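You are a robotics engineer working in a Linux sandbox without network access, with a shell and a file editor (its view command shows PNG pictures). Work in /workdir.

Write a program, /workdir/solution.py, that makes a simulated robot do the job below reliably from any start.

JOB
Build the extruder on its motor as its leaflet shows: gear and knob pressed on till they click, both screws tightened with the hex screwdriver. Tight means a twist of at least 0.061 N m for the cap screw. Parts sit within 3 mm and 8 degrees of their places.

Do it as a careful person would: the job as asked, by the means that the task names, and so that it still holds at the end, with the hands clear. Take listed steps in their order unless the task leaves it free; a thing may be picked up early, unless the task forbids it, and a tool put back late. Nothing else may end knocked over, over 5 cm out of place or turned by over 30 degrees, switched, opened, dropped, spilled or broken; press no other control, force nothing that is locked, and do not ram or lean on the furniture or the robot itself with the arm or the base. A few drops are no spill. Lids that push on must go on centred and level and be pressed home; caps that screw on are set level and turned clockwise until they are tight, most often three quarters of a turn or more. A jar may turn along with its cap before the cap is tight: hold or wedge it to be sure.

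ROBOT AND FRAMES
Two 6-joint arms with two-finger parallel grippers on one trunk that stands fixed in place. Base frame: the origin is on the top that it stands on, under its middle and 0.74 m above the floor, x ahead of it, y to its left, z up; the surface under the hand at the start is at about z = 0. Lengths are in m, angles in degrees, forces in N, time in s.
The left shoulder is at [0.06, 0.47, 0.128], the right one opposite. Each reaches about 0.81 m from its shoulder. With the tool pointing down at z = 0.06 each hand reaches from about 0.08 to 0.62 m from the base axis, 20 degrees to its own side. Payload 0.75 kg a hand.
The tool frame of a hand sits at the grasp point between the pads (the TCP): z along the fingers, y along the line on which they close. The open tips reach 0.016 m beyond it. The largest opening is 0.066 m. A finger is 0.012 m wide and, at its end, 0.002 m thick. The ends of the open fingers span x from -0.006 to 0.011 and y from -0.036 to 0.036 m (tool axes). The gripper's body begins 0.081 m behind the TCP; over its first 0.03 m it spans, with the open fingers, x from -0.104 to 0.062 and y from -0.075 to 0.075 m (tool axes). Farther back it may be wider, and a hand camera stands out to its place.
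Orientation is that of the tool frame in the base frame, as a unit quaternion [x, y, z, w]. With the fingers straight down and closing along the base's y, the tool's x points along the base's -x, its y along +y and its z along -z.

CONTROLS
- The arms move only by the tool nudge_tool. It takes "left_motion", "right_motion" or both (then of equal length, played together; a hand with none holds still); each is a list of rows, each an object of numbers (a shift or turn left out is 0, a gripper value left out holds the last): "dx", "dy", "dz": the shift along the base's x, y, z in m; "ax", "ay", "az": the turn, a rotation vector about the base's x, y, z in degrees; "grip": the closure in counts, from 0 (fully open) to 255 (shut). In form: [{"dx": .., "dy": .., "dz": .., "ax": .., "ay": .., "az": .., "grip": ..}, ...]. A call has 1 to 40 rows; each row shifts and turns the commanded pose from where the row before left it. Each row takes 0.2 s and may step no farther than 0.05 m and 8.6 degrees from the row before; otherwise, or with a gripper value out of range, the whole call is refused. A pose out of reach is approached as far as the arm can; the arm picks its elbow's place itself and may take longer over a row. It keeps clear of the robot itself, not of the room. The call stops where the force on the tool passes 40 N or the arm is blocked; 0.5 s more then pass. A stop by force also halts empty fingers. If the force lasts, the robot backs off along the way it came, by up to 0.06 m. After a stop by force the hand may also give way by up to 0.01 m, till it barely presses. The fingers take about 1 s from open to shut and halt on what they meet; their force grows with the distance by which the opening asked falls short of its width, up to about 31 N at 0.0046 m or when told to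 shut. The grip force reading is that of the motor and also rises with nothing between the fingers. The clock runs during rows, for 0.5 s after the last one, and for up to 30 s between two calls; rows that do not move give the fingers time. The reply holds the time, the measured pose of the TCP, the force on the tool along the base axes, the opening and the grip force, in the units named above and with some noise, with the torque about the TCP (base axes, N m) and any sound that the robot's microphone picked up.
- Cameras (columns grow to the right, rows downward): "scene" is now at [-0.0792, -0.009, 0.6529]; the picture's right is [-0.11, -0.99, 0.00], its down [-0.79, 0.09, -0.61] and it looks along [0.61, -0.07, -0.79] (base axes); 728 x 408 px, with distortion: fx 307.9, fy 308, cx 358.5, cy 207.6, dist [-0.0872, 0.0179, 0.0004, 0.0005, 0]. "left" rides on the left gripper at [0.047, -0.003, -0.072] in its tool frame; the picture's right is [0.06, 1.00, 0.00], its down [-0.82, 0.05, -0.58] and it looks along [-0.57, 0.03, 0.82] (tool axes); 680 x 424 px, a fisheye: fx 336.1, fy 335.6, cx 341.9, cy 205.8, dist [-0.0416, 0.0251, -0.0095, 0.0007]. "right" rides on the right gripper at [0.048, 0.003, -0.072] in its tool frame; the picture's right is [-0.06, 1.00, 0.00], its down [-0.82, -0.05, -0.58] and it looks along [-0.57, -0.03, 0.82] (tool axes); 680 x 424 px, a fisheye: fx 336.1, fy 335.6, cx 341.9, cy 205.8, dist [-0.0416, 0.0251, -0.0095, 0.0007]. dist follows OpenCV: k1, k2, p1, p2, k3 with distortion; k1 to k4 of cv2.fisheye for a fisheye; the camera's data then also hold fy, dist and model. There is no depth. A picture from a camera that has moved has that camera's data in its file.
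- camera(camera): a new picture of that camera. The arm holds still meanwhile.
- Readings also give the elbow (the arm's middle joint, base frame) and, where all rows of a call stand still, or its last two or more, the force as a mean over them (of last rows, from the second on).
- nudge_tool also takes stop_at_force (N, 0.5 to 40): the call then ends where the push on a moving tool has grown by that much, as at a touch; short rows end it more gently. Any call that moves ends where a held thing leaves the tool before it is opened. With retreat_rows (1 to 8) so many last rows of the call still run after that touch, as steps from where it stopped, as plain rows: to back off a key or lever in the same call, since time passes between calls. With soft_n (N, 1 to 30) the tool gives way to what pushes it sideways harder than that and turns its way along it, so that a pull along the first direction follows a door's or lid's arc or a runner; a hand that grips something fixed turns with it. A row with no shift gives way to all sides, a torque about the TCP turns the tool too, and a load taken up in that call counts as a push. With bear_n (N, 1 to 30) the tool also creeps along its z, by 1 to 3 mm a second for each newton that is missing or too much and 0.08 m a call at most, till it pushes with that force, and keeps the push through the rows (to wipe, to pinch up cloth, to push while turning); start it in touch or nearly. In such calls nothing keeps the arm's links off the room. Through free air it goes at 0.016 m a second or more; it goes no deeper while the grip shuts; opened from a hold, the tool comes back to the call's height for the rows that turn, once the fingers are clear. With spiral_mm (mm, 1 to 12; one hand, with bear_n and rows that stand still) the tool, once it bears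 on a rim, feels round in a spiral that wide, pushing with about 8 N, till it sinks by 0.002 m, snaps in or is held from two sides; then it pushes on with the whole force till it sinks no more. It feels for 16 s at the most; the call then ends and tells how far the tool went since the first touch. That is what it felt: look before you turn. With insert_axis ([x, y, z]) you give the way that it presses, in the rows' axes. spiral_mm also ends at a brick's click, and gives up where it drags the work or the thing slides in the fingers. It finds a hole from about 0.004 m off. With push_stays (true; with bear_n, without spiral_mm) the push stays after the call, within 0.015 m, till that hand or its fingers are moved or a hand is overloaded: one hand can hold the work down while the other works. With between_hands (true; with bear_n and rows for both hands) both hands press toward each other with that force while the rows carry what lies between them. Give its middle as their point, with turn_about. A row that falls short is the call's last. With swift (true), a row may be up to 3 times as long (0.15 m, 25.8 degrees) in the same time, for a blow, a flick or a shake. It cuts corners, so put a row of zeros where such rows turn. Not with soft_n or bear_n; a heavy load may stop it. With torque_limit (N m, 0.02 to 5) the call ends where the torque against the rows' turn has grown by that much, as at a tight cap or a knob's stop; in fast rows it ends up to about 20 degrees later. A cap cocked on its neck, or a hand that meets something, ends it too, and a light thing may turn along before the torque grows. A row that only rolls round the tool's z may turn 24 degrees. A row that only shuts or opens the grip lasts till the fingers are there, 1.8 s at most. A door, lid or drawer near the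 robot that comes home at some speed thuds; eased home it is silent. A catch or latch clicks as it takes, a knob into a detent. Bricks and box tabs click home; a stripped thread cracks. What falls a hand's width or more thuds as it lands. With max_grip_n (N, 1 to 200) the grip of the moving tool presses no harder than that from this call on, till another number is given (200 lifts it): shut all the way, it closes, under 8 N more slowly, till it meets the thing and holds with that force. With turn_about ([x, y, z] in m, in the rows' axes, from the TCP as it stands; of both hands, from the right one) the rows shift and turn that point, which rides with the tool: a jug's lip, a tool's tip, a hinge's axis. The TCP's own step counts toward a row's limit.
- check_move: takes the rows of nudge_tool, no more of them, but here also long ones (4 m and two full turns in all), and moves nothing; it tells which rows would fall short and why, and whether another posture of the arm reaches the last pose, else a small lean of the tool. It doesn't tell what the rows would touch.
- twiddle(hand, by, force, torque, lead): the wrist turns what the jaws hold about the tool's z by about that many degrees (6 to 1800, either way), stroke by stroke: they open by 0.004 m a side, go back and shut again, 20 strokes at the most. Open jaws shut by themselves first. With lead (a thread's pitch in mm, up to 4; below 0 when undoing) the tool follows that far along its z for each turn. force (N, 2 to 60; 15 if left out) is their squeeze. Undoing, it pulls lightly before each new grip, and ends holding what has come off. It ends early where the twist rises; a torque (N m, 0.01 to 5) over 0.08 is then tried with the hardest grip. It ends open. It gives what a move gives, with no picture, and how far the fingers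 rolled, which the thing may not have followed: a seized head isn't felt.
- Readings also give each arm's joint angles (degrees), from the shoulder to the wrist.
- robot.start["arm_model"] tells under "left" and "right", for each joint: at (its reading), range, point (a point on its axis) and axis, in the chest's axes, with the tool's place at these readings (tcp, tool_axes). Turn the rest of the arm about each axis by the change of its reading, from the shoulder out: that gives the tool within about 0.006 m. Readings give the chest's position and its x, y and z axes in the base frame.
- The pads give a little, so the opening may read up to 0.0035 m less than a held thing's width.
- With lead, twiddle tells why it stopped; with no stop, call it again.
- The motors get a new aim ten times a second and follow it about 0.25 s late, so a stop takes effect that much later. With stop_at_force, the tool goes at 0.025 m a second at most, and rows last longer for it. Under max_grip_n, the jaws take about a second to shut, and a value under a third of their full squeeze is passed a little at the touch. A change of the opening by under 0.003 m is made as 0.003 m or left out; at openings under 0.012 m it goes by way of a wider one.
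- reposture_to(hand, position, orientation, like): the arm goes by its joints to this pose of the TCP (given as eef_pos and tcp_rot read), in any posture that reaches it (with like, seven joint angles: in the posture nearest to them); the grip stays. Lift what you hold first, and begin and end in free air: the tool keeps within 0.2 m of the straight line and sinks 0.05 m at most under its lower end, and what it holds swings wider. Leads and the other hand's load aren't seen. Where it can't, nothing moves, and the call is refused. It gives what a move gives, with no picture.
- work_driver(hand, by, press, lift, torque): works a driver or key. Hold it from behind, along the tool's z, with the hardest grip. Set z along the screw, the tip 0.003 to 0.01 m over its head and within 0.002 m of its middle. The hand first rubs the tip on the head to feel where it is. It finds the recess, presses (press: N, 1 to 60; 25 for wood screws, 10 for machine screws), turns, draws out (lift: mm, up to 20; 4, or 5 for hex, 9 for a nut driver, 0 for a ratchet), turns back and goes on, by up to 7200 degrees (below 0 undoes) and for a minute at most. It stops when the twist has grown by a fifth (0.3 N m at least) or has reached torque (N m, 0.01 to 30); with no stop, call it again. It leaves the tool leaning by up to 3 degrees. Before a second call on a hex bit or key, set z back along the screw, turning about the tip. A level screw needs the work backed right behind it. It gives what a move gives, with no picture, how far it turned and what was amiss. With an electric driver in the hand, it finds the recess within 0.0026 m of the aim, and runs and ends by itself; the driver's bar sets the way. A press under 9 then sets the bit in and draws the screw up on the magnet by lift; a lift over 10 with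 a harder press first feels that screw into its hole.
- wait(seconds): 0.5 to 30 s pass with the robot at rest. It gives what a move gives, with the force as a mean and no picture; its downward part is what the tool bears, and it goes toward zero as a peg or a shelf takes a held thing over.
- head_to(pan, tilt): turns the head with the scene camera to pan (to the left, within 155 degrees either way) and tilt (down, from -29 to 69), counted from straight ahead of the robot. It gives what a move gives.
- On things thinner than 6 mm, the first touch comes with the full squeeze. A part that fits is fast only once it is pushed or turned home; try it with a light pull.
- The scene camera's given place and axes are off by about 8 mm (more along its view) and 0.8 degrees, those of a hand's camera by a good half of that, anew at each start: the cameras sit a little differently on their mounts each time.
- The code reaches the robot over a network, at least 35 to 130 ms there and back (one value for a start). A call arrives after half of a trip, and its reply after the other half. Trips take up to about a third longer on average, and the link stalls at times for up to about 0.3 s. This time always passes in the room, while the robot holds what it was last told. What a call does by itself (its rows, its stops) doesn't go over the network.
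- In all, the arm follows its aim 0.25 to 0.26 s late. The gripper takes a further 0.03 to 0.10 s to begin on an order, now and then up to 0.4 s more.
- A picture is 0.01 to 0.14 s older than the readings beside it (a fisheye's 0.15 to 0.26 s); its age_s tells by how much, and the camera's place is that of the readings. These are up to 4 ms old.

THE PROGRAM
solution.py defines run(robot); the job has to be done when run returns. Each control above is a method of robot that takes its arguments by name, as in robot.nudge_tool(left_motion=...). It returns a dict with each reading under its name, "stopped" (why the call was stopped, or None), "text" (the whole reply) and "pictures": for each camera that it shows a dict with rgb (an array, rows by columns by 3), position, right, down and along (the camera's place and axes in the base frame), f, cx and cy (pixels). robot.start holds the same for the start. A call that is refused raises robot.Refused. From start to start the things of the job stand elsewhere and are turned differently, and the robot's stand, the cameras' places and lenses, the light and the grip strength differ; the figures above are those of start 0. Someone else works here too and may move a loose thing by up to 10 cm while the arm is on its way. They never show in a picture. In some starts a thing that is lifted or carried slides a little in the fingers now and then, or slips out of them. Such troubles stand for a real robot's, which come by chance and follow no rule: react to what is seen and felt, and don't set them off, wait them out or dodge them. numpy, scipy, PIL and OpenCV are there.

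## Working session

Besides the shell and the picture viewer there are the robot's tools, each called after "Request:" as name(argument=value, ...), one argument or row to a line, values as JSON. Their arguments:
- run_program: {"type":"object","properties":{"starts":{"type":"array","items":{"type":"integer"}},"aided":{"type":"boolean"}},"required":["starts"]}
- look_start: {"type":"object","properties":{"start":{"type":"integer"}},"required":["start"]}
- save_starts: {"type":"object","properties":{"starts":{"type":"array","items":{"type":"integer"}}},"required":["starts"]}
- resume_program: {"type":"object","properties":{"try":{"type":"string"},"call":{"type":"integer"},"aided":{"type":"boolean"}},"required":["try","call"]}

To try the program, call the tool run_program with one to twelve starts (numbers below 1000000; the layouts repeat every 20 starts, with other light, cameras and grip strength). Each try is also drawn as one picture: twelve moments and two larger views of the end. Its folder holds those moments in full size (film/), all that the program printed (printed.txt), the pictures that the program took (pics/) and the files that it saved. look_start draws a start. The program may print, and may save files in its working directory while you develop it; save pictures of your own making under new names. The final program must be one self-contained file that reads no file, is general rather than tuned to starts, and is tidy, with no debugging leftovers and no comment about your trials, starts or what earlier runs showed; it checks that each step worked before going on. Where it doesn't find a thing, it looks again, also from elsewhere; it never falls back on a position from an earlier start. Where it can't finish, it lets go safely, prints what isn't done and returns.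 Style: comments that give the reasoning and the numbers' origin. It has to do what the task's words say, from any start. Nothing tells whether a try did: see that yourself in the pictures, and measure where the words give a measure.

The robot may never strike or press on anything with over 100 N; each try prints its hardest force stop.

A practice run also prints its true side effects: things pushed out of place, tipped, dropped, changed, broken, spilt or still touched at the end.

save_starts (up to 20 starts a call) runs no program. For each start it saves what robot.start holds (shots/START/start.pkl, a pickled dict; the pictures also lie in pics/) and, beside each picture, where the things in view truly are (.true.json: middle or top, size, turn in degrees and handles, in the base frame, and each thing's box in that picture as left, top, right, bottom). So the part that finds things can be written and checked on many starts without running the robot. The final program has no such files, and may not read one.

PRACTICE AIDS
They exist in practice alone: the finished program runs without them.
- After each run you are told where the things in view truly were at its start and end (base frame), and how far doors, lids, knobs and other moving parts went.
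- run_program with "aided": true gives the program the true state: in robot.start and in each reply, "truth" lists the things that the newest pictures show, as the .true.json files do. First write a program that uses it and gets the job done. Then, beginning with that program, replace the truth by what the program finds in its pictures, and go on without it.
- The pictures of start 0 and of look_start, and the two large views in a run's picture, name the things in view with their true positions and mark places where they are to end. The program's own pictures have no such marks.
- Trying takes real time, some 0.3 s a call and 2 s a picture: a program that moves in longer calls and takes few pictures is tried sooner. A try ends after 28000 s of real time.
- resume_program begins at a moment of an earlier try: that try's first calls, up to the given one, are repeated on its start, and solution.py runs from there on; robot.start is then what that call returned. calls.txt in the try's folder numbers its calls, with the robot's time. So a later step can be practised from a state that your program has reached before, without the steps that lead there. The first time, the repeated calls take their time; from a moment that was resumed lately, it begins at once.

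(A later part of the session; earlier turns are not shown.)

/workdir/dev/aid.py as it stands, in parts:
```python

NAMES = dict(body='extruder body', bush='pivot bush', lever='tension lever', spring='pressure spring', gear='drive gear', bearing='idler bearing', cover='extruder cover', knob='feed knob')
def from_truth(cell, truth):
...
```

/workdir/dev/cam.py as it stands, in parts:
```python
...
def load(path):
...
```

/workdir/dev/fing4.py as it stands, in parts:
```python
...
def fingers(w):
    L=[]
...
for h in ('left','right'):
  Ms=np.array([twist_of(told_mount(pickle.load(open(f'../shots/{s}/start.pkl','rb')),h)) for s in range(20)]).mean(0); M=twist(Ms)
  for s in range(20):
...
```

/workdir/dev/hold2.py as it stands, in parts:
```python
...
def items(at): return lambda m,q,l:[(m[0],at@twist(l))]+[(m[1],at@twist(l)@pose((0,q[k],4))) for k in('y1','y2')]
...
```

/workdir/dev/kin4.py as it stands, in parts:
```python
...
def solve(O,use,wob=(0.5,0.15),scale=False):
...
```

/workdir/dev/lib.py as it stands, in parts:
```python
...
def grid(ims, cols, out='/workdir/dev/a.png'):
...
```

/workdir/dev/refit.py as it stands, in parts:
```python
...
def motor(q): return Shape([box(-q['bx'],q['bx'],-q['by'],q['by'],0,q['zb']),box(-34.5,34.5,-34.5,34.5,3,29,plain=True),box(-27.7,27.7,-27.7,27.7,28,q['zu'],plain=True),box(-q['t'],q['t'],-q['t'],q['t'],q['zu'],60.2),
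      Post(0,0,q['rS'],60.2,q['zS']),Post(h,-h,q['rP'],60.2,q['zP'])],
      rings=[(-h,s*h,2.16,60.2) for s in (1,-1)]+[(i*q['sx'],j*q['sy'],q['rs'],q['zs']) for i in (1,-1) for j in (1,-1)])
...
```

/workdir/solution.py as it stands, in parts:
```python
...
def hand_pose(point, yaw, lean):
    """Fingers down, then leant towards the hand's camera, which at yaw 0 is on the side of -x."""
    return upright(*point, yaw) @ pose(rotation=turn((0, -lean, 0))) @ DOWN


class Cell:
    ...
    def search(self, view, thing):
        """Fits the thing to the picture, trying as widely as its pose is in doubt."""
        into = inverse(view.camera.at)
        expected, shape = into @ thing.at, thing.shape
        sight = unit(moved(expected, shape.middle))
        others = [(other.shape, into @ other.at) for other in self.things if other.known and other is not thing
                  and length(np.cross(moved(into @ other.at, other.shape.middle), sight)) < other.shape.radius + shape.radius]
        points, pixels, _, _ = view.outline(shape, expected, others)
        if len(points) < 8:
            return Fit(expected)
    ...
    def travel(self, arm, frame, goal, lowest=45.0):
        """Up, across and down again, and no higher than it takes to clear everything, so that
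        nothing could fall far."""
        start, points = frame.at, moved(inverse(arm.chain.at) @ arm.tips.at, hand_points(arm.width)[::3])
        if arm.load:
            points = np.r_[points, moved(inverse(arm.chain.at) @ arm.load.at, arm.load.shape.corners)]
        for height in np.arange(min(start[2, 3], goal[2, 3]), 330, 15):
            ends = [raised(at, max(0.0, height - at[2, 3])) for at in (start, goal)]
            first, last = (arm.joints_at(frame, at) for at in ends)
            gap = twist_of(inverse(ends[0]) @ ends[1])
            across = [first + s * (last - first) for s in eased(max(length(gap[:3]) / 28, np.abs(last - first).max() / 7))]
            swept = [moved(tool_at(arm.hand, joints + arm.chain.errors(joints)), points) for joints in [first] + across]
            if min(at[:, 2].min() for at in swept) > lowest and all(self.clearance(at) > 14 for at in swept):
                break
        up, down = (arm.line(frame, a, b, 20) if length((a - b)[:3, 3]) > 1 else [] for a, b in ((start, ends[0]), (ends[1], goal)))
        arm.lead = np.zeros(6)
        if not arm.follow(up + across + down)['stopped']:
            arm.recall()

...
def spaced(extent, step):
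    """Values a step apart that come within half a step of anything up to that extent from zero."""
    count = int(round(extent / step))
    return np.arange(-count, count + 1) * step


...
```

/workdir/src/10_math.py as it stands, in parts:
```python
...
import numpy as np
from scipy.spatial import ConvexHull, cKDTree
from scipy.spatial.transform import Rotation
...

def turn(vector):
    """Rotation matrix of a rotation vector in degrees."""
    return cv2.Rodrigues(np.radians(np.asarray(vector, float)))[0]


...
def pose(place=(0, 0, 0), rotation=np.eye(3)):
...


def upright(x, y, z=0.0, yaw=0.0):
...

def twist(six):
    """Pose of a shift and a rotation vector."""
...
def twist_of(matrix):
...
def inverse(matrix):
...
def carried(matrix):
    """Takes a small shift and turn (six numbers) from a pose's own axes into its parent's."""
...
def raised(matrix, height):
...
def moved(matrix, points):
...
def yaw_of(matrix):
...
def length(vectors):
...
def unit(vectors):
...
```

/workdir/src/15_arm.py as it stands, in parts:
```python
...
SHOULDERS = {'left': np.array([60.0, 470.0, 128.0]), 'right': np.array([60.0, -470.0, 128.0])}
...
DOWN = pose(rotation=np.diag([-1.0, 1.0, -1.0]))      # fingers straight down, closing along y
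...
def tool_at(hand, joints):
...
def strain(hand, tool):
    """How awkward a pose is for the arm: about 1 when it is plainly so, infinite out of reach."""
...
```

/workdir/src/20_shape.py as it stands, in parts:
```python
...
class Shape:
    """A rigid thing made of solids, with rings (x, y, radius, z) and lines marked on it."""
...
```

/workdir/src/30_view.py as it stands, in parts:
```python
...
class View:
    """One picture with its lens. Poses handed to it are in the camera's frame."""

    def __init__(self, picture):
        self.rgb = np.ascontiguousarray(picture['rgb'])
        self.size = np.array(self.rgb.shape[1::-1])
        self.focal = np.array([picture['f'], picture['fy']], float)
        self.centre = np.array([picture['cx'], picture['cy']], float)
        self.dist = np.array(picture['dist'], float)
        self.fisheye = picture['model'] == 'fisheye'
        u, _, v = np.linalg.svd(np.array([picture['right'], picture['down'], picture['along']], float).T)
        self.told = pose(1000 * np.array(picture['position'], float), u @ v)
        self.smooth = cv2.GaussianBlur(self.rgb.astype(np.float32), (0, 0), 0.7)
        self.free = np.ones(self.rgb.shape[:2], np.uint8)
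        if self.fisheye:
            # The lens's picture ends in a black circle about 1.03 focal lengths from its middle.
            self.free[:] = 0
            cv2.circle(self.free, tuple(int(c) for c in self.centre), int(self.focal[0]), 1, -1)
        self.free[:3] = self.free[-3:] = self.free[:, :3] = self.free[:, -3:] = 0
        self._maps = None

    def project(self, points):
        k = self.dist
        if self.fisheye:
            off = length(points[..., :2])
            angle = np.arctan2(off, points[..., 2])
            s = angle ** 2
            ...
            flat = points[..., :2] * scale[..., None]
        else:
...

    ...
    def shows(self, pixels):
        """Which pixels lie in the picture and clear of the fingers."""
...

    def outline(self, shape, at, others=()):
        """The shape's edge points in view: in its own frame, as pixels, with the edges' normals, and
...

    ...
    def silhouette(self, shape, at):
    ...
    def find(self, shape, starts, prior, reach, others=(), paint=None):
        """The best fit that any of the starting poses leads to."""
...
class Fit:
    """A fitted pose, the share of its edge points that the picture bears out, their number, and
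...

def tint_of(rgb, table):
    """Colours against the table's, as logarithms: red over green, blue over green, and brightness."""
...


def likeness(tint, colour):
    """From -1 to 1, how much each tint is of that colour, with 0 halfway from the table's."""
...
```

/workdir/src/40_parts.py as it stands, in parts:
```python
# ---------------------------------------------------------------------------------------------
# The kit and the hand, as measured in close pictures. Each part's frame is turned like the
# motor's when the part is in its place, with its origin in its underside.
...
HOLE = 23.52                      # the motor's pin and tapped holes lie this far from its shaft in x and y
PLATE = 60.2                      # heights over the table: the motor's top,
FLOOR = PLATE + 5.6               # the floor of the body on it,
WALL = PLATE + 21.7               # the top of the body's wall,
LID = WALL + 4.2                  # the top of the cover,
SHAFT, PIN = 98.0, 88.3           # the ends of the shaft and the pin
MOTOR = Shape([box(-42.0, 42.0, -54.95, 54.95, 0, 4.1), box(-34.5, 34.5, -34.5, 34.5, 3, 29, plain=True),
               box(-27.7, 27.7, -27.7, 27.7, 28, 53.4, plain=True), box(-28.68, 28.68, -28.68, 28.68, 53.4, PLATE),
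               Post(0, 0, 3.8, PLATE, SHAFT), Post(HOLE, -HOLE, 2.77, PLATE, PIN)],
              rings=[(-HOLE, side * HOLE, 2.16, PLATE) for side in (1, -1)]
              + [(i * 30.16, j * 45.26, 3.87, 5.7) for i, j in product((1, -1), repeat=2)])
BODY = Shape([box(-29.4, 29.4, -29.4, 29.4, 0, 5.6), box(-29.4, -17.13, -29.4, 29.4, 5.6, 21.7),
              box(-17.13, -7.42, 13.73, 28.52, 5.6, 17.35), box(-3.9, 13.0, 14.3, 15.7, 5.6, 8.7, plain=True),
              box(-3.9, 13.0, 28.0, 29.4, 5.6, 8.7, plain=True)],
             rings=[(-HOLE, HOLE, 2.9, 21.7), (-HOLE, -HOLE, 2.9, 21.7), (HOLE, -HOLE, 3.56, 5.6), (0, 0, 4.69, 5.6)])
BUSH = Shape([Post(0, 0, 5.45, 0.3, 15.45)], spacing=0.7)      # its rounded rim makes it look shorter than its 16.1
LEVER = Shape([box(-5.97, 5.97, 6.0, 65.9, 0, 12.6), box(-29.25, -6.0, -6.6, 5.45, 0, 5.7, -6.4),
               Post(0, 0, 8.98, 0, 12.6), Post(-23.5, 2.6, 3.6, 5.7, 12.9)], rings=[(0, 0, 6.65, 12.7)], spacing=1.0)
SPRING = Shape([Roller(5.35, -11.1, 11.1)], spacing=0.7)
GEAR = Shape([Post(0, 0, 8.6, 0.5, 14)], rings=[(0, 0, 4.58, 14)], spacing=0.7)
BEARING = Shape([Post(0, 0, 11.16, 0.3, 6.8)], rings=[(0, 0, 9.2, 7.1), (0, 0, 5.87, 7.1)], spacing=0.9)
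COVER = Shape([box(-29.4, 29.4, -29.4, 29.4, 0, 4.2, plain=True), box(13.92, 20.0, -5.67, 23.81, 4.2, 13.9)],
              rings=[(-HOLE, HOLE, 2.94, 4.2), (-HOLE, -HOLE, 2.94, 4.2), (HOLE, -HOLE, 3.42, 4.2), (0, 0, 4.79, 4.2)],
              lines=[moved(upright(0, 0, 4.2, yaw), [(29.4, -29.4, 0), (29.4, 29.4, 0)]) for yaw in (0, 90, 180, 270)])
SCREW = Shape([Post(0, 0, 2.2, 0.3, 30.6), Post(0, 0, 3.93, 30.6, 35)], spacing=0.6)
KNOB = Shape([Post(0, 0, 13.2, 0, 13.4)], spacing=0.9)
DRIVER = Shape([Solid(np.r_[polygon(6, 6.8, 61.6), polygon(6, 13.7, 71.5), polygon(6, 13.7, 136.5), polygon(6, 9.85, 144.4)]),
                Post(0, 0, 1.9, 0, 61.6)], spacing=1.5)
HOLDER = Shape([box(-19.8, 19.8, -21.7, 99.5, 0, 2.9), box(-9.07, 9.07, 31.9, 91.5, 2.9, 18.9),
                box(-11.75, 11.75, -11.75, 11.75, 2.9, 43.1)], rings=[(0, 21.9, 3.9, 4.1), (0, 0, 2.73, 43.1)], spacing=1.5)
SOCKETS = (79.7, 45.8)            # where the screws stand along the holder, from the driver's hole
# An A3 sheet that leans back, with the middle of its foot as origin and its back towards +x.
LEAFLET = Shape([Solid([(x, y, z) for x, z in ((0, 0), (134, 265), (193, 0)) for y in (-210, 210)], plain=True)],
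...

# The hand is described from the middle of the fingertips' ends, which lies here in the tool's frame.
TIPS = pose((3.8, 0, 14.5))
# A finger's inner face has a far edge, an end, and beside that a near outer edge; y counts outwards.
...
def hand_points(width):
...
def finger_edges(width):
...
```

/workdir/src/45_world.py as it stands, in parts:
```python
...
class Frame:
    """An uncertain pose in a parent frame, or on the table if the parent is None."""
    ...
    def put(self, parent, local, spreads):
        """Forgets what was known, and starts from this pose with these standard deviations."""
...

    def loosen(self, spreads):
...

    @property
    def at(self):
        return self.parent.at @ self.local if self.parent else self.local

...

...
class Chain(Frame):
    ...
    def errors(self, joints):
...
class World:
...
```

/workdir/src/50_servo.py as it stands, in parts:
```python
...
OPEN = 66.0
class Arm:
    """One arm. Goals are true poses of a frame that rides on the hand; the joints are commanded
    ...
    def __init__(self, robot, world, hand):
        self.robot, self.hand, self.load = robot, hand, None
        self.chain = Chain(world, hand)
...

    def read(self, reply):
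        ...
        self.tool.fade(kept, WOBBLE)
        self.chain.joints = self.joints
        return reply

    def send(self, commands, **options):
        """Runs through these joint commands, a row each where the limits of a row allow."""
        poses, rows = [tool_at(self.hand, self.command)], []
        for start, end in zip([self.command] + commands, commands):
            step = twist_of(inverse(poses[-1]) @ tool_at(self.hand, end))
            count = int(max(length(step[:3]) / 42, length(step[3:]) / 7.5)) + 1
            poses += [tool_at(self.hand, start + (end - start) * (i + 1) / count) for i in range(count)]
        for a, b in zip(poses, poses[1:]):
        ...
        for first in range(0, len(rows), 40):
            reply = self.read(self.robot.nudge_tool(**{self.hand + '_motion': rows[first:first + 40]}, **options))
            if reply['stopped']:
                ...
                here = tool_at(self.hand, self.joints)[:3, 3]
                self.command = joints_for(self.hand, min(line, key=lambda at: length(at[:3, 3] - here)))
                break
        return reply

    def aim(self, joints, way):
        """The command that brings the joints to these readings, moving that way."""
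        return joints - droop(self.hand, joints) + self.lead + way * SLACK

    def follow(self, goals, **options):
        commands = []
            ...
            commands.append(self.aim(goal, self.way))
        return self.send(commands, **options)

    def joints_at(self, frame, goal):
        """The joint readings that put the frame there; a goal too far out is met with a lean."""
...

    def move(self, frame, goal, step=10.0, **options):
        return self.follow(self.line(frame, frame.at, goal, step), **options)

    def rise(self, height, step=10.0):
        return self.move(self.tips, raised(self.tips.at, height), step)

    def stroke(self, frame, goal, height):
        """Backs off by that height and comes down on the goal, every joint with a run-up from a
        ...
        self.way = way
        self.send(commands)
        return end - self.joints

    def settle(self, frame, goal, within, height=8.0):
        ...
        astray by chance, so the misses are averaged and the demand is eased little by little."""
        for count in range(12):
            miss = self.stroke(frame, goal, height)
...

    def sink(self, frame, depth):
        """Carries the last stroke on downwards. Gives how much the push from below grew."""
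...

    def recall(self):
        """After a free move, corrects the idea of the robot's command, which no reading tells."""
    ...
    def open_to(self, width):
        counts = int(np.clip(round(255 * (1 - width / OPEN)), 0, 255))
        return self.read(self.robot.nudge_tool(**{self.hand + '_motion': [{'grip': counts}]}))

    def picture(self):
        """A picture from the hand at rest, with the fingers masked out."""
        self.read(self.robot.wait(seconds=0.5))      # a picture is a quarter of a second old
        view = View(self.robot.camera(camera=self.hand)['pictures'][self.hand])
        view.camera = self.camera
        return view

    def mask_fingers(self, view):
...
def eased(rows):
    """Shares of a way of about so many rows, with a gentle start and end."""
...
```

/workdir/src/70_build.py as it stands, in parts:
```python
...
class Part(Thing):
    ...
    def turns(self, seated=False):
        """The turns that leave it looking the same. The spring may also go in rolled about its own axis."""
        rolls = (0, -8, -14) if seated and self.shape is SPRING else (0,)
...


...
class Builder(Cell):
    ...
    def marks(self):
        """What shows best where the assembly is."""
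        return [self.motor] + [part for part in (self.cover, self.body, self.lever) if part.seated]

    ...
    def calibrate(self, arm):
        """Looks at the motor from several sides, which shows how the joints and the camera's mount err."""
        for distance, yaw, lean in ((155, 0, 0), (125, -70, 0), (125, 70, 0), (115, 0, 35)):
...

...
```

View /workdir/dev/a.png

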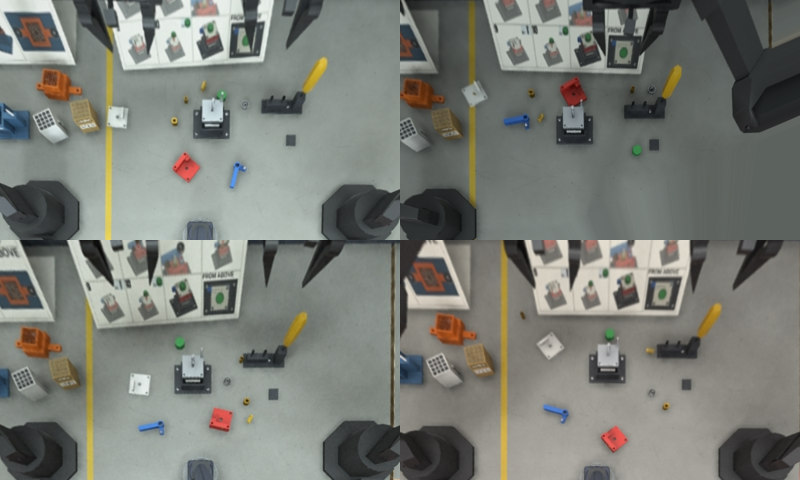

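```bash
cd /workdir; cp -r src dev/src_old; python3 - <<'E'
p='src/10_math.py'; s=open(p).read()
s=s.replace("from scipy.spatial import ConvexHull","from scipy import ndimage\nfrom scipy.spatial import ConvexHull")
s=s.replace('''

def turn(vector):''','''

class Setback(Exception):
    """A step went wrong in a way that another try may mend."""


class Unfinished(Exception):
    """The job can't go on."""


def turn(vector):''',1)
open(p,'w').write(s)
p='src/30_view.py'; s=open(p).read()
s=s.replace("angle = np.arctan2(off, points[..., 2])","angle = np.minimum(np.arctan2(off, points[..., 2]), 1.6)")
s=s.replace('''    def __init__(self, picture):
        self.rgb = np.ascontiguousarray(picture['rgb'])
        self.size''','''    def __init__(self, picture, camera=None):
        self.rgb, self.camera = np.ascontiguousarray(picture['rgb']), camera
        self.size''')
s=s.replace("        self._maps = None\n\n    def project","        self._maps = self._tint = None\n\n    def project")
s=s.replace('''    def outline(self, shape, at, others=()):''','''    def tint(self):
        """The colours against the table's, as logarithms: red over green, blue over green, and
        brightness. The table is the commonest grey where the picture shows the work area; its
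        brightness may change smoothly across the picture."""
        if self._tint is None:
            red, green, blue = np.moveaxis(np.log(self.smooth + 5), -1, 0)
            tint = np.stack([red - green, blue - green, (red + green + blue) / 3], -1)
            u, v = np.meshgrid(*(np.linspace(-1, 1, n, dtype=np.float32) for n in self.size))
            terms = np.stack([u ** 0, u, v, u * u, u * v, v * v], -1)
            pixels = np.argwhere(self.free[::6, ::6]) * 6
            at = self.camera.at
            rays = self.rays(pixels[:, ::-1]) @ at[:3, :3].T
            hits = at[:3, 3] - rays * at[2, 3] / np.minimum(rays[:, 2:], -0.001)
            grey = length(tint[tuple(pixels.T)][:, :2]) < 0.2
            work = grey & (np.abs(hits[:, 0] - 270) < 230) & (np.abs(hits[:, 1]) < 480)
            pixels = tuple(pixels[work if work.sum() > 100 else grey].T)
            tint -= np.median(tint[pixels], axis=0)
            light = np.zeros(6)
            for spread in (0.15, 0.1, 0.07, 0.05):
                weighted = terms[pixels].T * np.exp(-0.5 * ((tint[pixels][:, 2] - terms[pixels] @ light) / spread) ** 2)
                light = np.linalg.solve(weighted @ terms[pixels] + 3 * np.eye(6), weighted @ tint[pixels][:, 2])
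            tint[..., 2] -= terms @ np.float32(light)
            self._tint = tint
        return self._tint

    def outline(self, shape, at, others=()):''')
a=s.index("def tint_of("); b=s.index("def likeness(")
s=s[:a]+s[b:]
open(p,'w').write(s)
p='src/40_parts.py'; s=open(p).read()
a=s.index("# An A3 sheet"); b=s.index("\n# The hand is described")
s=s[:a]+'''
# Their colours, as View.tint gives them.
RED, BLUE, GREEN, YELLOW = (0.8, 0, 0), (-0.4, 0.47, 0), (-0.62, -0.45, 0), (0.22, -0.9, 0)
WHITE, GREY, BLACK = (0, 0, 0.26), (0, 0, -0.7), (0, 0, -1.7)
'''+s[b:]
s=s.replace("BODY = Shape(","MOTOR_MARKS = Shape(MOTOR.solids[-1:], rings=[(-HOLE, side * HOLE, 2.16, PLATE) for side in (1, -1)])      # tell its two ends apart\nBODY = Shape(",1)
open(p,'w').write(s)

p='src/50_servo.py'; s=open(p).read()
s=s.replace("self.robot, self.hand, self.load = robot, hand, None","self.robot, self.hand, self.load, self.held, self.heard = robot, hand, None, 0.0, []")
s=s.replace('''        self.chain.joints = self.joints
        return reply
''','''        self.chain.joints = self.joints
        self.heard += [reply['heard']] * bool(reply.get('heard'))
        return reply

    def check_load(self):
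        if self.load and self.width < 0.5 * self.held:
            lost, self.load = self.load, None
            lost.forget()
            raise Setback(f'the {lost.name} slipped out of the fingers')
''')
s=s.replace("def send(self, commands, **options):","def send(self, commands):").replace("rows[first:first + 40]}, **options))","rows[first:first + 40]}))")
s=s.replace('''length(at[:3, 3] - here)))
                break
        return reply
''','''length(at[:3, 3] - here)))
                self.rest(1.0)
                raise Setback(reply['stopped'])
        self.check_load()

    def rest(self, seconds):
        self.read(self.robot.wait(seconds=seconds))
        self.check_load()
''')
s=s.replace("def follow(self, goals, **options):","def follow(self, goals):").replace("return self.send(commands, **options)","self.send(commands)")
s=s.replace("def move(self, frame, goal, step=10.0, **options):\n        return self.follow(self.line(frame, frame.at, goal, step), **options)","def move(self, frame, goal, step=10.0):\n        self.follow(self.line(frame, frame.at, goal, step))")
s=s.replace("        return self.move(self.tips, raised(self.tips.at, height), step)","        self.move(self.tips, raised(self.tips.at, height), step)")
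a=s.index("        for count in range(12):"); b=s.index("    def sink(")
s=s[:a]+'''        for count in range(30):
            miss = self.stroke(frame, goal, height)
            off = (frame.at - goal)[:3, 3]
            if length(off[:2]) < within + 0.025 * count and abs(off[2]) < 1.2 + 0.02 * count:
                break
            self.lead = self.lead + miss * max(0.2, 0.9 if length(off) > 2.5 else 0.7 / (1 + count))
        note('  settled', count + 1, off)

'''+s[b:]
s=s.replace('''        return self.read(self.robot.nudge_tool(**{self.hand + '_motion': [{'grip': counts}]}))''','''        self.read(self.robot.nudge_tool(**{self.hand + '_motion': [{'grip': counts}]}))''')
s=s.replace('''        """A picture from the hand at rest, with the fingers masked out."""
        self.read(self.robot.wait(seconds=0.5))      # a picture is a quarter of a second old
        view = View(self.robot.camera(camera=self.hand)['pictures'][self.hand])
        view.camera = self.camera
        return view
''','''        self.rest(0.5)      # a picture is a quarter of a second old
        return View(self.robot.camera(camera=self.hand)['pictures'][self.hand], self.camera)
''')
open(p,'w').write(s)
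E
cat > src/55_chart.py <<'E'


# ---------------------------------------------------------------------------------------------
# The table from above: where things of a colour may lie, and what stands in the way
# ---------------------------------------------------------------------------------------------

CELL = 2.0
CELLS = np.stack(np.meshgrid(np.arange(0, 780, CELL), np.arange(-640, 640, CELL), [4.0], indexing='ij'), -1)[:, :, 0]
LEVELS = np.arange(20, 281, 20)      # obstacles are stacked up from slabs that end at these heights


def disc(diameter):
    return cv2.getStructuringElement(cv2.MORPH_ELLIPSE, (int(diameter / CELL) | 1,) * 2)


def areas(mask):
    """For each cell, the area of the blob that it belongs to."""
    _, labels, stats, _ = cv2.connectedComponentsWithStats(np.uint8(mask))
    return stats[labels, cv2.CC_STAT_AREA] * CELL ** 2 * (labels > 0)


class Chart:
    """A picture laid flat on the table, with the things that are already known left out."""

    def __init__(self, view, known):
        into = inverse(view.camera.at)
        pixels, covered = np.float32(view.project(moved(into, CELLS))), np.zeros_like(view.free)
        for thing in known:
            covered |= view.silhouette(thing.shape, into @ thing.at)
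        covered = cv2.dilate(cv2.remap(covered, pixels, None, cv2.INTER_NEAREST), disc(10)) > 0
        shown = view.shows(pixels) & ~covered
        self.tint = cv2.remap(view.tint(), pixels, None, cv2.INTER_LINEAR) * shown[..., None]
        # A yellow line is painted along the table. What is between its colour and the table's is plain.
        yellow = likeness(self.tint[30:230], YELLOW) > 0
        line = yellow.sum(0) * CELL > np.maximum(70, 0.55 * CELL * shown[30:230].sum(0))
        unexplained = self.tint
        if line.any():
            paint, near = np.median(self.tint[30:230][yellow & line], axis=0), ndimage.binary_dilation(line, iterations=4)
            unexplained = self.tint - paint * (np.clip(self.tint @ paint / (paint @ paint), 0, 1) * near)[..., None]
        colourful, bright = length(unexplained[..., :2]) > 0.17, unexplained[..., 2]
        self.tint = self.tint * (colourful | (bright > 0.08) | (bright < -0.22))[..., None]
        # Shadows are up to a third darker than the table.
        self.filled = ndimage.binary_fill_holes(cv2.morphologyEx(np.uint8(colourful | (bright > 0.13) | (bright < -0.42)), cv2.MORPH_CLOSE, disc(10)))
        self.filled = cv2.morphologyEx(np.uint8(self.filled & ~covered), cv2.MORPH_OPEN, disc(7))
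        self.bulk = areas(cv2.morphologyEx(self.filled, cv2.MORPH_OPEN, disc(26)))

    def spots(self, thing):
        """The places within reach that have a blob of the thing's colour and size, the likeliest first."""
        like = (likeness(self.tint, thing.colour) + 1) / 2 * (self.bulk < 30000)
        inner, outer = (int(side / CELL) | 1 for side in (1.2 * thing.shape.radius, 2.8 * thing.shape.radius + 6))
        middle = cv2.blur(like, (inner, inner))
        ring = (cv2.blur(like, (outer, outer)) * outer ** 2 - middle * inner ** 2) / (outer ** 2 - inner ** 2)
        reachable = np.min([length(CELLS - shoulder) for shoulder in SHOULDERS.values()], axis=0) < 760
        response, spots = (middle - 2 * ring) * reachable, []
        while response.max() > 0.07 and len(spots) < 6:
            near = length(CELLS - CELLS[np.unravel_index(response.argmax(), response.shape)]) / (thing.shape.radius + 6)
            spots.append(np.average(CELLS[near < 1], axis=0, weights=like[near < 1])[:2])
            response[near < 1.4] = 0
        return spots

    def distances(self):
        """For each level, how far each cell is from anything that high. No small part is over 20 mm
        high, nothing of the next kit over 60 mm, and the leaflets lean back by 1 in 2."""
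        behind = np.zeros(self.bulk.shape)
        for row in range(1, len(behind)):
            behind[row] = (behind[row - 1] + CELL) * (self.bulk[row] > 30000) if row * CELL < 300 else \
                np.where((self.bulk[row] > 30000) | (behind[row - 1] > 20), behind[row - 1] + CELL, 0)
        heights = np.maximum(np.maximum(20 * self.filled, 60 * ((self.bulk > 0) & (self.bulk < 30000))), 2 * behind)
        spans = lambda mask: CELL * cv2.distanceTransform(np.uint8(mask), cv2.DIST_L2, 5)
        return np.stack([spans(heights <= level - 20) - spans(heights > level - 20) for level in LEVELS], -1)
E
cat > src/60_cell.py <<'E'


# ---------------------------------------------------------------------------------------------
# The work place: looking at things and getting about between them
# ---------------------------------------------------------------------------------------------

ROUND = 15      # a round part looks the same at any yaw; holds on it are tried in these steps
SLIDE = (2.0, 0.1, 2.0, 0.3, 8.0, 0.3)      # how a part may slide between the pads,
SWING = (6.0, 0.3, 6.0, 0.5, 38.0, 0.5)     # and how at the worst


class Thing(Frame):
    """Something on the table, which looks the same after each period of yaw. A fit must score the
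    least to count, which is about two thirds of what the thing scores in a close picture."""

    def __init__(self, cell, name, shape, colour, least, period=360):
        super().__init__(cell.world, None, np.eye(4), np.zeros(6))
        self.name, self.shape, self.colour, self.least, self.period = name, shape, colour, least, period
        self.known, self.seated, self.merit = False, False, np.inf
        cell.things.append(self)

    def lay(self, spot, spread, yaw=0.0, yaw_spread=90.0, rest=(0, 0, 0)):
        """Supposes it to lie on the table with its middle over the spot, tipped by the rest's turn."""
        tipped = upright(0, 0, 0, yaw) @ pose(rotation=turn(rest))
        low = 0.0 if not np.any(rest) and self.shape is not SPRING else moved(tipped, self.shape.corners)[:, 2].min()
        self.put(None, pose((*(spot - moved(tipped, self.shape.middle)[:2]), -low)) @ tipped, np.zeros(6))
        slopes = carried(pose(self.shape.middle) @ inverse(tipped))
        level = (0.5, 3.0, 3.0) if np.any(rest) else (0.05, 0.1, 0.1)
        self.world.cov[self.slot, self.slot] = slopes @ np.diag(np.square([spread, spread, *level, yaw_spread])) @ slopes.T

    def forget(self):
        self.put(None, np.eye(4), np.zeros(6))
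        self.known = self.seated = False


def hand_pose(point, yaw, lean):
    """Fingers down, then leant towards the hand's camera, which at yaw 0 is on the side of -x."""
    return upright(*point, yaw) @ pose(rotation=turn((0, -lean, 0))) @ DOWN


def spaced(extent, step):
    """Values a step apart that come within half a step of anything up to that extent from zero."""
    count = int(round(extent / step))
    return np.arange(-count, count + 1) * step


class Cell:
    def __init__(self, robot):
        self.robot, self.world, self.things = robot, World(), []
        self.arms = [Arm(robot, self.world, hand) for hand in ('right', 'left')]
        self.head = Frame(self.world, None, np.eye(4), np.zeros(6))
        self.eye = Frame(self.world, self.head, np.eye(4), (6, 6, 9, 0.7, 0.7, 0.7))
        self.scene = self.distances = None

    def known(self):
        """The things whose places are known, but for those in a hand."""
        return [thing for thing in self.things if thing.known and all(thing is not arm.load for arm in self.arms)]

    # Looking

    def look(self, arm):
        view = arm.picture()
        arm.mask_fingers(view)
        return view

    def look_down(self):
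        """A picture of the whole work area from the head, with the arms out of the way."""
        for arm in self.arms:
            self.park(arm)
        self.robot.head_to(pan=0, tilt=66)
        self.robot.wait(seconds=0.5)
        self.scene = View(self.robot.camera(camera='scene')['pictures']['scene'], self.eye)
        self.head.local = self.scene.told

    def map_obstacles(self):
        self.distances = Chart(self.scene, self.known()).distances()

    def paint(self, view, thing):
        """The thing's colour in the picture, scaled so that it sums to 1 over a silhouette full of it."""
        area = np.sum(view.silhouette(thing.shape, inverse(view.camera.at) @ thing.at) & view.free)
        return likeness(view.tint(), thing.colour) * view.free / np.float32(max(area, 30))

    def search(self, view, thing, paint=None):
        """Fits the thing to the picture, trying as widely as its pose is in doubt."""
        into = inverse(view.camera.at)
        expected, shape = into @ thing.at, thing.shape
        sight = unit(moved(expected, shape.middle))
        others = [(other.shape, into @ other.at) for other in self.things if other.known and other is not thing
                  and length(np.cross(moved(into @ other.at, other.shape.middle), sight)) < other.shape.radius + shape.radius]
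        points, pixels, _, _ = view.outline(shape, expected, others)
        if len(points) < 8:
            return Fit(expected)
        middle = points.mean(0)
        sight, about = moved(expected, middle), carried(pose(-middle))
        doubt = self.world.doubt(thing, view.camera) + 0.04 * np.eye(6)
        centred, along = about @ doubt @ about.T, unit(sight) @ expected[:3, :3]
        deep = np.sqrt(along @ centred[:3, :3] @ along)
        reach = 2.5 * view.focal[0] / length(sight) * np.sqrt(np.trace(centred[:3, :3]) - deep ** 2)
        spin = np.diag([1.0, 1.0, float(thing.period > ROUND)])
        variances, axes = np.linalg.eigh(spin @ doubt[3:, 3:] @ spin)
        changed = lambda change: expected @ pose(middle) @ twist(change) @ pose(-middle)

        def tries(way, extent):
            # The fit pulls in from some 3 pixels off, so the starts lie 6 pixels apart.
            shift = view.project(moved(changed(way), points)) - pixels
            return np.outer(spaced(extent, 6 / length(shift - shift.mean(0)).max()), way)

        ways = [tries(np.r_[0, 0, 0, axis], min(2 * np.sqrt(abs(variance)), thing.period / 2 if abs(axis[2]) > 0.9 else 180))
                for variance, axis in zip(variances, axes.T)] + [tries(np.r_[along, 0, 0, 0], 2 * deep)]
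        starts = [changed(sum(changes)) for changes in product(*ways)]
        return view.find(shape, starts, np.linalg.inv(doubt), reach, others, paint)

    def learn(self, view, thing, fit):
        """Takes in the fit if the picture bears it out."""
        if fit.score < thing.least or fit.count < 25:
            return False
        # Bevels and blur make a thing look some 0.25 mm thicker or thinner, and so nearer or farther.
        self.world.learn(thing, view.camera, fit, max(0.003, 0.25 / thing.shape.thickness))
        return True

    def measure(self, view, thing):
        """Learns the thing's pose from the picture. A seated part that isn't where it was may have been
        pushed, and is sought more widely."""
        fit = self.search(view, thing, None if thing.seated or thing.colour is GREY else self.paint(view, thing))
        if thing.seated and fit.score < thing.least and fit.count >= 25:
            before = self.world.cov.copy()
            thing.loosen(4 * np.array(thing.play))
            fit = self.search(view, thing)
            if fit.score < thing.least:
                self.world.cov = before
        return self.learn(view, thing, fit)

    def measure_load(self, view, arm):
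        """Learns how the part lies in the fingers. If it fits worse than it did, it has slid."""
        part = arm.load
        paint = self.paint(view, part)
        fit = self.search(view, part, paint)
        for wider in (SLIDE, SWING, SLIDE):
            if fit.score >= part.least and fit.merit() > min(part.merit - 0.08, part.least + 0.9):
                break
            before = self.world.cov.copy()
            arm.grip.loosen(wider)
            other, self.world.cov = self.search(view, part, paint), before
            if other.merit() > fit.merit() + 0.06:
                fit = other
                arm.grip.local = inverse(arm.tips.at) @ view.camera.at @ fit.at @ inverse(part.local)
                arm.grip.loosen(SLIDE)
        part.merit = fit.merit()
        return self.learn(view, part, fit)

    def observe(self, arm, things):
        """Takes a picture and learns from it about these things and the one in the fingers. Gives
        those that it bore out."""
        view = self.look(arm)
        seen = [arm.load] if arm.load and self.measure_load(view, arm) else []
        return seen + [thing for thing in things if thing is not arm.load and self.measure(view, thing)]

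    # Keeping clear

    def clearance(self, points, but=(), margins=0.0):
        """How near the points, less their margins, come to any known thing."""
        nearest, margins = 50.0, np.broadcast_to(margins, len(points))
        for thing in self.known():
            if thing not in but:
                local = moved(inverse(thing.at), points)
                near = length(local - thing.shape.middle) - margins < thing.shape.radius + nearest
                if near.any():
                    nearest = min(nearest, (thing.shape.distance(local[near]) - margins[near]).min())
        return nearest

    def room(self, points, margins=0.0):
        """How near they come to whatever else the head's last picture showed."""
        if self.distances is None:
            return 50.0
        cells = np.clip(np.round((points - CELLS[0, 0])[:, :2] / CELL), 0, np.array(CELLS.shape[:2]) - 1).astype(int)
        return (np.maximum(self.distances[tuple(cells.T)], points[:, 2:] - LEVELS).min(1) - margins).min()

    def viewpoint(self, point, distance, yaw=0.0, lean=0.0, arms=None):
        """Brings a hand to a free pose, so far from the point, in which its camera sees the point past
        the fingertips. The yaw wished for counts from the direction in which the arm reaches."""
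        options = []
        for arm in arms or self.arms:
            sight = unit(-(inverse(arm.tips.at) @ arm.camera.at)[:3, 3])
            away = np.asarray(point) - SHOULDERS[arm.hand]
            for more_yaw, other_lean, farther in product(range(-180, 180, 20), range(-20, 70, 10), (0, 50)):
                tips = hand_pose(point, np.degrees(np.arctan2(away[1], away[0])) + yaw + more_yaw, other_lean) @ pose(-(distance + farther) * sight)
                options.append((strain(arm.hand, tips @ inverse(TIPS)) + (more_yaw / 60) ** 2 + ((other_lean - lean) / 20) ** 2
                                + farther / 15 + length(away) / 200, arm, tips))
        for cost, arm, tips in sorted(options, key=lambda option: option[0]):
            points = moved(tips, hand_points(OPEN))
            if cost < np.inf and min(self.clearance(points), self.room(points), points[:, 2].min()) > 22:
                self.travel(arm, arm.tips, tips)
                arm.open_to(OPEN)
                return arm
        return None

    def travel(self, arm, frame, goal, lowest=45.0, alone=True):
        """Up, across and down again, and no higher than it takes to clear everything, so that
        nothing could fall far. The other arm gets out of the way first."""
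        for other in self.arms * alone:
            if other is not arm:
                self.park(other)
        start, points = frame.at, moved(inverse(arm.chain.at) @ arm.tips.at, hand_points(arm.width)[::3])
        if arm.load:
            points = np.r_[points, moved(inverse(arm.chain.at) @ arm.load.at, arm.load.shape.corners)]
        for height in np.arange(min(start[2, 3], goal[2, 3], 320), 330, 15):
            ends = [raised(at, max(0.0, height - at[2, 3])) for at in (start, goal)]
            first, last = (arm.joints_at(frame, at) for at in ends)
            gap = twist_of(inverse(ends[0]) @ ends[1])
            across = [first + s * (last - first) for s in eased(max(length(gap[:3]) / 28, np.abs(last - first).max() / 7))]
            swept = [moved(tool_at(arm.hand, joints + arm.chain.errors(joints)), points) for joints in [first] + across]
            if min(at[:, 2].min() for at in swept) > lowest and all(self.clearance(at) > 14 and self.room(at) > 8 for at in swept):
                break
        up, down = (arm.line(frame, a, b, 20) if length((a - b)[:3, 3]) > 1 else [] for a, b in ((start, ends[0]), (ends[1], goal)))
        arm.lead = np.zeros(6)
        arm.follow(up + across + down)
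        arm.recall()

    def park(self, arm):
        """High up at its own side, out of the other arm's way and the head's sight."""
        goal = hand_pose((200, np.sign(SHOULDERS[arm.hand][1]) * 330, 290), 0, 0)
        if length((goal - arm.tips.at)[:3, 3]) > 40:
            self.travel(arm, arm.tips, goal, lowest=100, alone=False)
E
cat > src/65_kit.py <<'E'


# ---------------------------------------------------------------------------------------------
# The kit, and finding its things
# ---------------------------------------------------------------------------------------------

class Part(Thing):
    """A loose part. Its seat is a pose in its base's frame; it meets its pin or hole at the entry
    height over that, and is let go at the drop height. Seated, it can turn by the swing. A hold is
    the point between the pads, how far the fingertips reach past it, the yaw of the closing line
    and the part's width there. The rests are the turns by which it may lie tipped on the table."""

    def __init__(self, cell, name, shape, colour, least, period, base, seat, entry, holds, drop=0.0, swing=0.0, rests=()):
        super().__init__(cell, name, shape, colour, least, period)
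        self.base, self.seat, self.entry, self.holds, self.drop = base, seat, entry, holds, drop
        self.play, self.rests = (0.4, 0.4, 0.15, 0.2, 0.2, swing), [(0, 0, 0), *rests]

    def turns(self):
        """The turns that leave it looking the same."""
        return [upright(0, 0, 0, yaw) for yaw in range(0, 360, self.period)]

    def goals(self):
        """The poses in its base's frame that it may end in. The spring may also go in rolled about its
        own axis; the driver goes back facing as it did."""
        rolls = (0, -8, -14) if self.shape is SPRING else (0,)
        turns = [np.eye(4)] if self.shape is DRIVER else self.turns()
        return [self.seat @ pose(rotation=turn((roll, 0, 0))) @ each for roll in rolls for each in turns]


class Kit(Cell):
    def __init__(self, robot):
        super().__init__(robot)
        self.motor = motor = Thing(self, 'motor', MOTOR, GREY, 0.5)
        self.holder = Thing(self, 'holder', HOLDER, GREY, 0.4)
        side = [(0, 90, 0)]
        self.driver = Part(self, 'driver', DRIVER, YELLOW, 0.33, 60, self.holder, pose((0, 0, 3.3)), 39.8, [((0, 0, 92), 14, 90, 24.2)], drop=1)
        self.body = body = Part(self, 'body', BODY, RED, 0.45, 360, motor, pose((0, 0, PLATE)), SHAFT - PLATE,
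                                [((-23.3, 0, 14), 8, 0, 58.8), ((-23.3, -17, 15), 6, 90, 12.3)], swing=1.2)
        self.bush = Part(self, 'bush', BUSH, YELLOW, 0.4, ROUND, motor, pose((HOLE, -HOLE, FLOOR)), PIN - FLOOR, [((0, 0, 11), 6, 0, 11.2)], rests=side)
        self.lever = lever = Part(self, 'lever', LEVER, BLUE, 0.42, 360, motor, upright(HOLE, -HOLE, FLOOR, 0.5), 16.1,
                                  [((0, 0, 10), 2.6, 90, 18.2), ((0, 42, 8), 4, 90, 11.9)], swing=2.5)
        self.spring = Part(self, 'spring', SPRING, YELLOW, 0.28, 180, body, pose((4.8, 21.3, 11.1)), 11.7, [((0, 0, 0), 2, 0, 11.0)], drop=2.5, swing=2.0)
        self.gear = Part(self, 'gear', GEAR, YELLOW, 0.28, ROUND, motor, pose((0, 0, FLOOR + 1.4)), SHAFT - FLOOR - 1.4, [((0, 0, 11), 3.5, 0, 18.2)], drop=2, rests=side)
        self.bearing = Part(self, 'bearing', BEARING, GREY, 0.48, ROUND, lever, pose((-23.5, 2.6, 6.3)), 9.1, [((0, 0, 5), 2.3, 0, 22.4)], drop=3.7)
        self.cover = Part(self, 'cover', COVER, WHITE, 0.5, 360, motor, pose((0, 0, WALL)), SHAFT - WALL,
                          [((16.9, 9, 10.5), 4, 0, 29.5), ((16.9, 14, 10.5), 4, 90, 5.9)], swing=1.2)
        self.screws = [Part(self, 'screw', SCREW, BLACK, 0.3, ROUND, motor, pose((-HOLE, y, PLATE)), LID - PLATE,
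                            [((0, 0, 33), 4.5, 0, 7.7)], drop=3, rests=[(0, 93, 0)]) for y in (-HOLE, HOLE)]
        self.knob = Part(self, 'knob', KNOB, GREEN, 0.3, ROUND, motor, pose((0, 0, LID + 0.5)), SHAFT - LID - 0.5, [((0, 0, 10), 3, 0, 27.8)], drop=2, rests=side)
        self.inspected = []      # spots, each with the part found there or None

    def marks(self):
        """What shows best where the assembly is."""
        return [self.motor] + [part for part in (self.cover, self.body, self.lever) if part.seated]

    # The fixed things

    def find_fixture(self, thing):
        """Picks the dark blob in the head's picture whose edges fit the thing best."""
        view, leads = self.scene, []
        for spot, yaw in product(Chart(view, self.known()).spots(thing)[:4], range(0, 360, 90)):
            thing.lay(spot, 10, yaw, 22)
            fit = self.search(view, thing)
            # The driver's yellow handle stands at one end of its holder.
            handle = view.silhouette(DRIVER, fit.at) > 0
            extra = likeness(view.tint()[handle], YELLOW).mean() if thing is self.holder and handle.any() else 0.0
            leads.append((fit.score + 0.2 * extra, fit.at))
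        merit, at = max(leads, key=lambda lead: lead[0], default=(0, None))
        note('fixture', thing.name, np.sort([lead[0] for lead in leads])[::-1][:6], twist_of(self.eye.at @ at))
        if merit < 0.3:
            raise Setback(f'the {thing.name} is not in sight')
        at = self.eye.at @ at
        thing.lay(moved(at, thing.shape.middle)[:2], 12, yaw_of(at), 3)
        thing.known = True

    def survey(self):
        """Finds motor and holder, and lets each hand measure itself against the motor."""
        for thing in self.things:
            thing.forget()
        self.look_down()
        self.find_fixture(self.motor)
        self.find_fixture(self.holder)
        self.driver.put(self.holder, self.driver.seat, (0.5, 0.5, 0.3, 1.5, 1.5, 15))
        for screw, y in zip(self.screws, SOCKETS):
            screw.put(self.holder, pose((0, y, 4)), (0.3, 0.3, 0.2, 1, 1, 0))
        for thing in (self.driver, *self.screws):
            thing.known = True
        self.map_obstacles()
        for arm in self.arms[::-1]:
            self.calibrate(arm)
        for thing in (self.motor, self.holder):
            fit = self.search(self.scene, thing)
            if fit.score > 0.3:
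                self.world.learn(thing, self.eye, fit, 0.02)
        note('eye', twist_of(self.eye.local), 'motor', twist_of(self.motor.at), 'holder', twist_of(self.holder.at))

    def calibrate(self, arm):
        """Looks at the motor from several sides, which shows how the joints and the camera's mount err."""
        seen, marks = 0, np.zeros(2)
        for distance, yaw, lean in ((155, 0, 0), (125, -90, 0), (125, 90, 0), (115, 0, 35)):
            if not self.viewpoint(moved(self.motor.at, (0, 0, 45)), distance, yaw, lean, [arm]):
                continue
            view = arm.picture()
            at = inverse(arm.camera.at) @ arm.tips.at
            starts = [pose(depth * unit(at[:3, 3])) @ at for depth in (0, -4, 4, -8, 8)]
            fit = view.find(finger_edges(arm.width), starts, np.linalg.inv(self.world.doubt(arm.tips, arm.camera) + 0.04 * np.eye(6)), 40)
            note('   fingers', fit.score)
            if fit.score > 0.75:
                self.world.learn(arm.tips, arm.camera, fit)
            arm.mask_fingers(view)
            if self.measure(view, self.motor):
                seen, at = seen + 1, inverse(arm.camera.at) @ self.motor.at
                ends = [view.find(MOTOR_MARKS, [at @ upright(0, 0, 0, yaw)], 25 * np.eye(6), 0).score for yaw in (0, 180)]
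                note('   ends', ends)
                if ends[1] > ends[0] + 0.15:
                    self.motor.turn_by(upright(0, 0, 0, 180))
        if seen < 2:
            raise Setback(f'the {arm.hand} hand could not make out the motor')

    # The loose parts

    def overviews(self):
        """Pictures to seek a part in: the head's, then the hands' from behind the motor and the holder,
        which hide some of the table from the head, and from all over the work area."""
        for _ in range(2):
            self.look_down()
            self.map_obstacles()
            yield self.scene
        hidden = [(*(1.2 * moved(thing.at, thing.shape.middle)[:2]), 0) for thing in (self.motor, self.holder)]
        for point in hidden + [(x, y, 0) for y in (0, -160, 160, -320, 320) for x in (170, 300, 430)]:
            arm = self.viewpoint(point, 150, lean=-10)
            if arm:
                yield self.look(arm)

    def locate(self, part):
        """Visits the likely spots till the part is found at one."""
        visited = []
        for view in self.overviews():
            def order(spot):
                found = [what for where, what in self.inspected if length(where - spot) < 12]
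                return 1 if not found else 0 if found[-1] is part else 2
            for spot in sorted(Chart(view, self.known()).spots(part), key=order)[:4]:
                if sum(length(spot - other) < 20 for other in visited) < 1 + (view is not self.scene):
                    visited.append(spot)
                    if self.inspect(part, spot):
                        part.known = True
                        self.map_obstacles()
                        return
        raise Unfinished(f'the {part.name} is nowhere to be seen')

    def inspect(self, part, spot):
        """Takes a close look at a spot. What lies there is the part if it fits, and no other loose part
        of its colour fills the blob better."""
        arm = self.viewpoint((*spot, 5), 85, lean=-10)
        if not arm:
            return False
        view = self.look(arm)
        spots = sorted(Chart(view, self.known()).spots(part), key=lambda other: length(other - spot))
        if not spots or length(spots[0] - spot) > 110:
            return False
        like, leads = likeness(view.tint(), part.colour) * view.free, []
        rivals = [other for other in self.things if other.colour is part.colour and not other.known and other.shape is not part.shape]
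        for tipped in (False, True):
            for each in [part] + rivals:
                for rest in each.rests[1:] if tipped else each.rests[:1]:
                    each.lay(spots[0], 2 + each.shape.radius / 10, rest=rest)
                    fit = self.search(view, each, self.paint(view, each))
                    taken = view.silhouette(each.shape, fit.at)
                    around = cv2.dilate(taken, np.ones((15, 15), np.uint8)) > 0
                    filled = np.sum((like > 0) & (taken > 0)) / max(1, np.sum((like > 0) & around | (taken & view.free > 0)))
                    note('   lead', each.name, rest, fit.score, filled)
                    if fit.score >= each.least and (filled > 0.62 or each.colour is GREY):
                        leads.append((filled + 0.3 * fit.score, each, rest, fit))
            if leads and max(lead[0] for lead in leads) > 0.95 or leads and part.colour is not YELLOW:
                break
        _, found, rest, fit = max(leads, key=lambda lead: lead[0], default=(0, None, None, None))
        self.inspected.append((spots[0], found))
        if found is not part:
            return False
        at = view.camera.at @ fit.at
        part.lay(moved(at, part.shape.middle)[:2], 5, yaw_of(at @ pose(rotation=turn(rest).T)), 4, rest)
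        return self.learn(view, part, self.search(view, part, self.paint(view, part)))
E
python3 - <<'E'
p='/workdir/src/45_world.py'; s=open(p).read()
s=s.replace('''    @property
    def at(self):
        return self.parent.at''','''    def turn_by(self, change):
        """Takes other axes for the same thing."""
        slopes = carried(inverse(change))
        self.world.cov[self.slot] = slopes @ self.world.cov[self.slot]
        self.world.cov[:, self.slot] = self.world.cov[:, self.slot] @ slopes.T
        self.local = self.local @ change

    @property
    def at(self):
        return self.parent.at''',1)
open(p,'w').write(s)
E
mv src/70_build.py dev/70_old.py; cat > dev/t3.py <<'E'
from lib import *
note=lambda *a: print('   ',*a) if V else None
V=0
class R: pass
N=dict(body='extruder body', bush='pivot bush', lever='tension lever', spring='pressure spring', gear='drive gear', bearing='idler bearing', cover='extruder cover', knob='feed knob')
ims=[]
for s in map(int,sys.argv[1:]):
    r=R(); r.start=pickle.load(open(f'../shots/{s}/start.pkl','rb')); k=Kit(r); t=time.time()
    k.scene=View(r.start['pictures']['scene'],k.eye); k.head.local=k.scene.told
    T={t['name']:1000*np.array(t['centre']) for t in (lambda j: j if isinstance(j,list) else j['things'])(json.load(open(f'../shots/{s}/pics/000_scene.true.json')))}
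    try: k.find_fixture(k.motor); k.find_fixture(k.holder)
    except Setback as e: print(s,e); continue
    k.driver.put(k.holder,k.driver.seat,np.zeros(6)); k.driver.known=True
    C=Chart(k.scene,k.known()); out=[]
    for a,n in N.items():
        sp=C.spots(getattr(k,a))
        if n in T:
            d=[length(p-T[n][:2]) for p in sp]; out.append(f'{a} {np.argmin(d)}/{len(d)}:{min(d):.0f}' if d and min(d)<35 else f'{a} MISS')
    print(s,twist_of(k.motor.at)[[0,1,5]].round(),twist_of(k.holder.at)[[0,1,5]].round(),' '.join(out),round(time.time()-t))
    D=C.distances(); H=(D<0).sum(-1); im=np.uint8(np.clip(128+100*np.stack([C.tint[...,2]+C.tint[...,1],C.tint[...,2],C.tint[...,2]+C.tint[...,0]],-1),0,255))
    ims.append(cv2.resize(np.hstack([im[::-1,::-1],np.uint8(np.where(H>0,60+14*H,0))[::-1,::-1,None].repeat(3,2)]),None,fx=.5,fy=.5,interpolation=cv2.INTER_AREA))
grid(ims[:8],2)
E
cd dev; python3 t3.py 2 3 7 8 9 11 12 15 0 1 4 5 6 10 13 14 16 17 18 19
```

```text
Traceback (most recent call last):
  File "/workdir/dev/t3.py", line 8, in <module>
    r=R(); r.start=pickle.load(open(f'../shots/{s}/start.pkl','rb')); k=Kit(r); t=time.time()
                                                                        ~~~^^^
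  File "/workdir/src/65_kit.py", line 32, in __init__
    super().__init__(robot)
    ~~~~~~~~~~~~~~~~^^^^^^^
  File "/workdir/src/60_cell.py", line 50, in __init__
    self.arms = [Arm(robot, self.world, hand) for hand in ('right', 'left')]
                 ~~~^^^^^^^^^^^^^^^^^^^^^^^^^
  File "/workdir/src/50_servo.py", line 21, in __init__
    self.read(robot.start)
    ~~~~~~~~~^^^^^^^^^^^^^
  File "/workdir/src/50_servo.py", line 37, in read
    self.heard += [reply['heard']] * bool(reply.get('heard'))
                   ~~~~~^^^^^^^^^
KeyError: 'heard'
```

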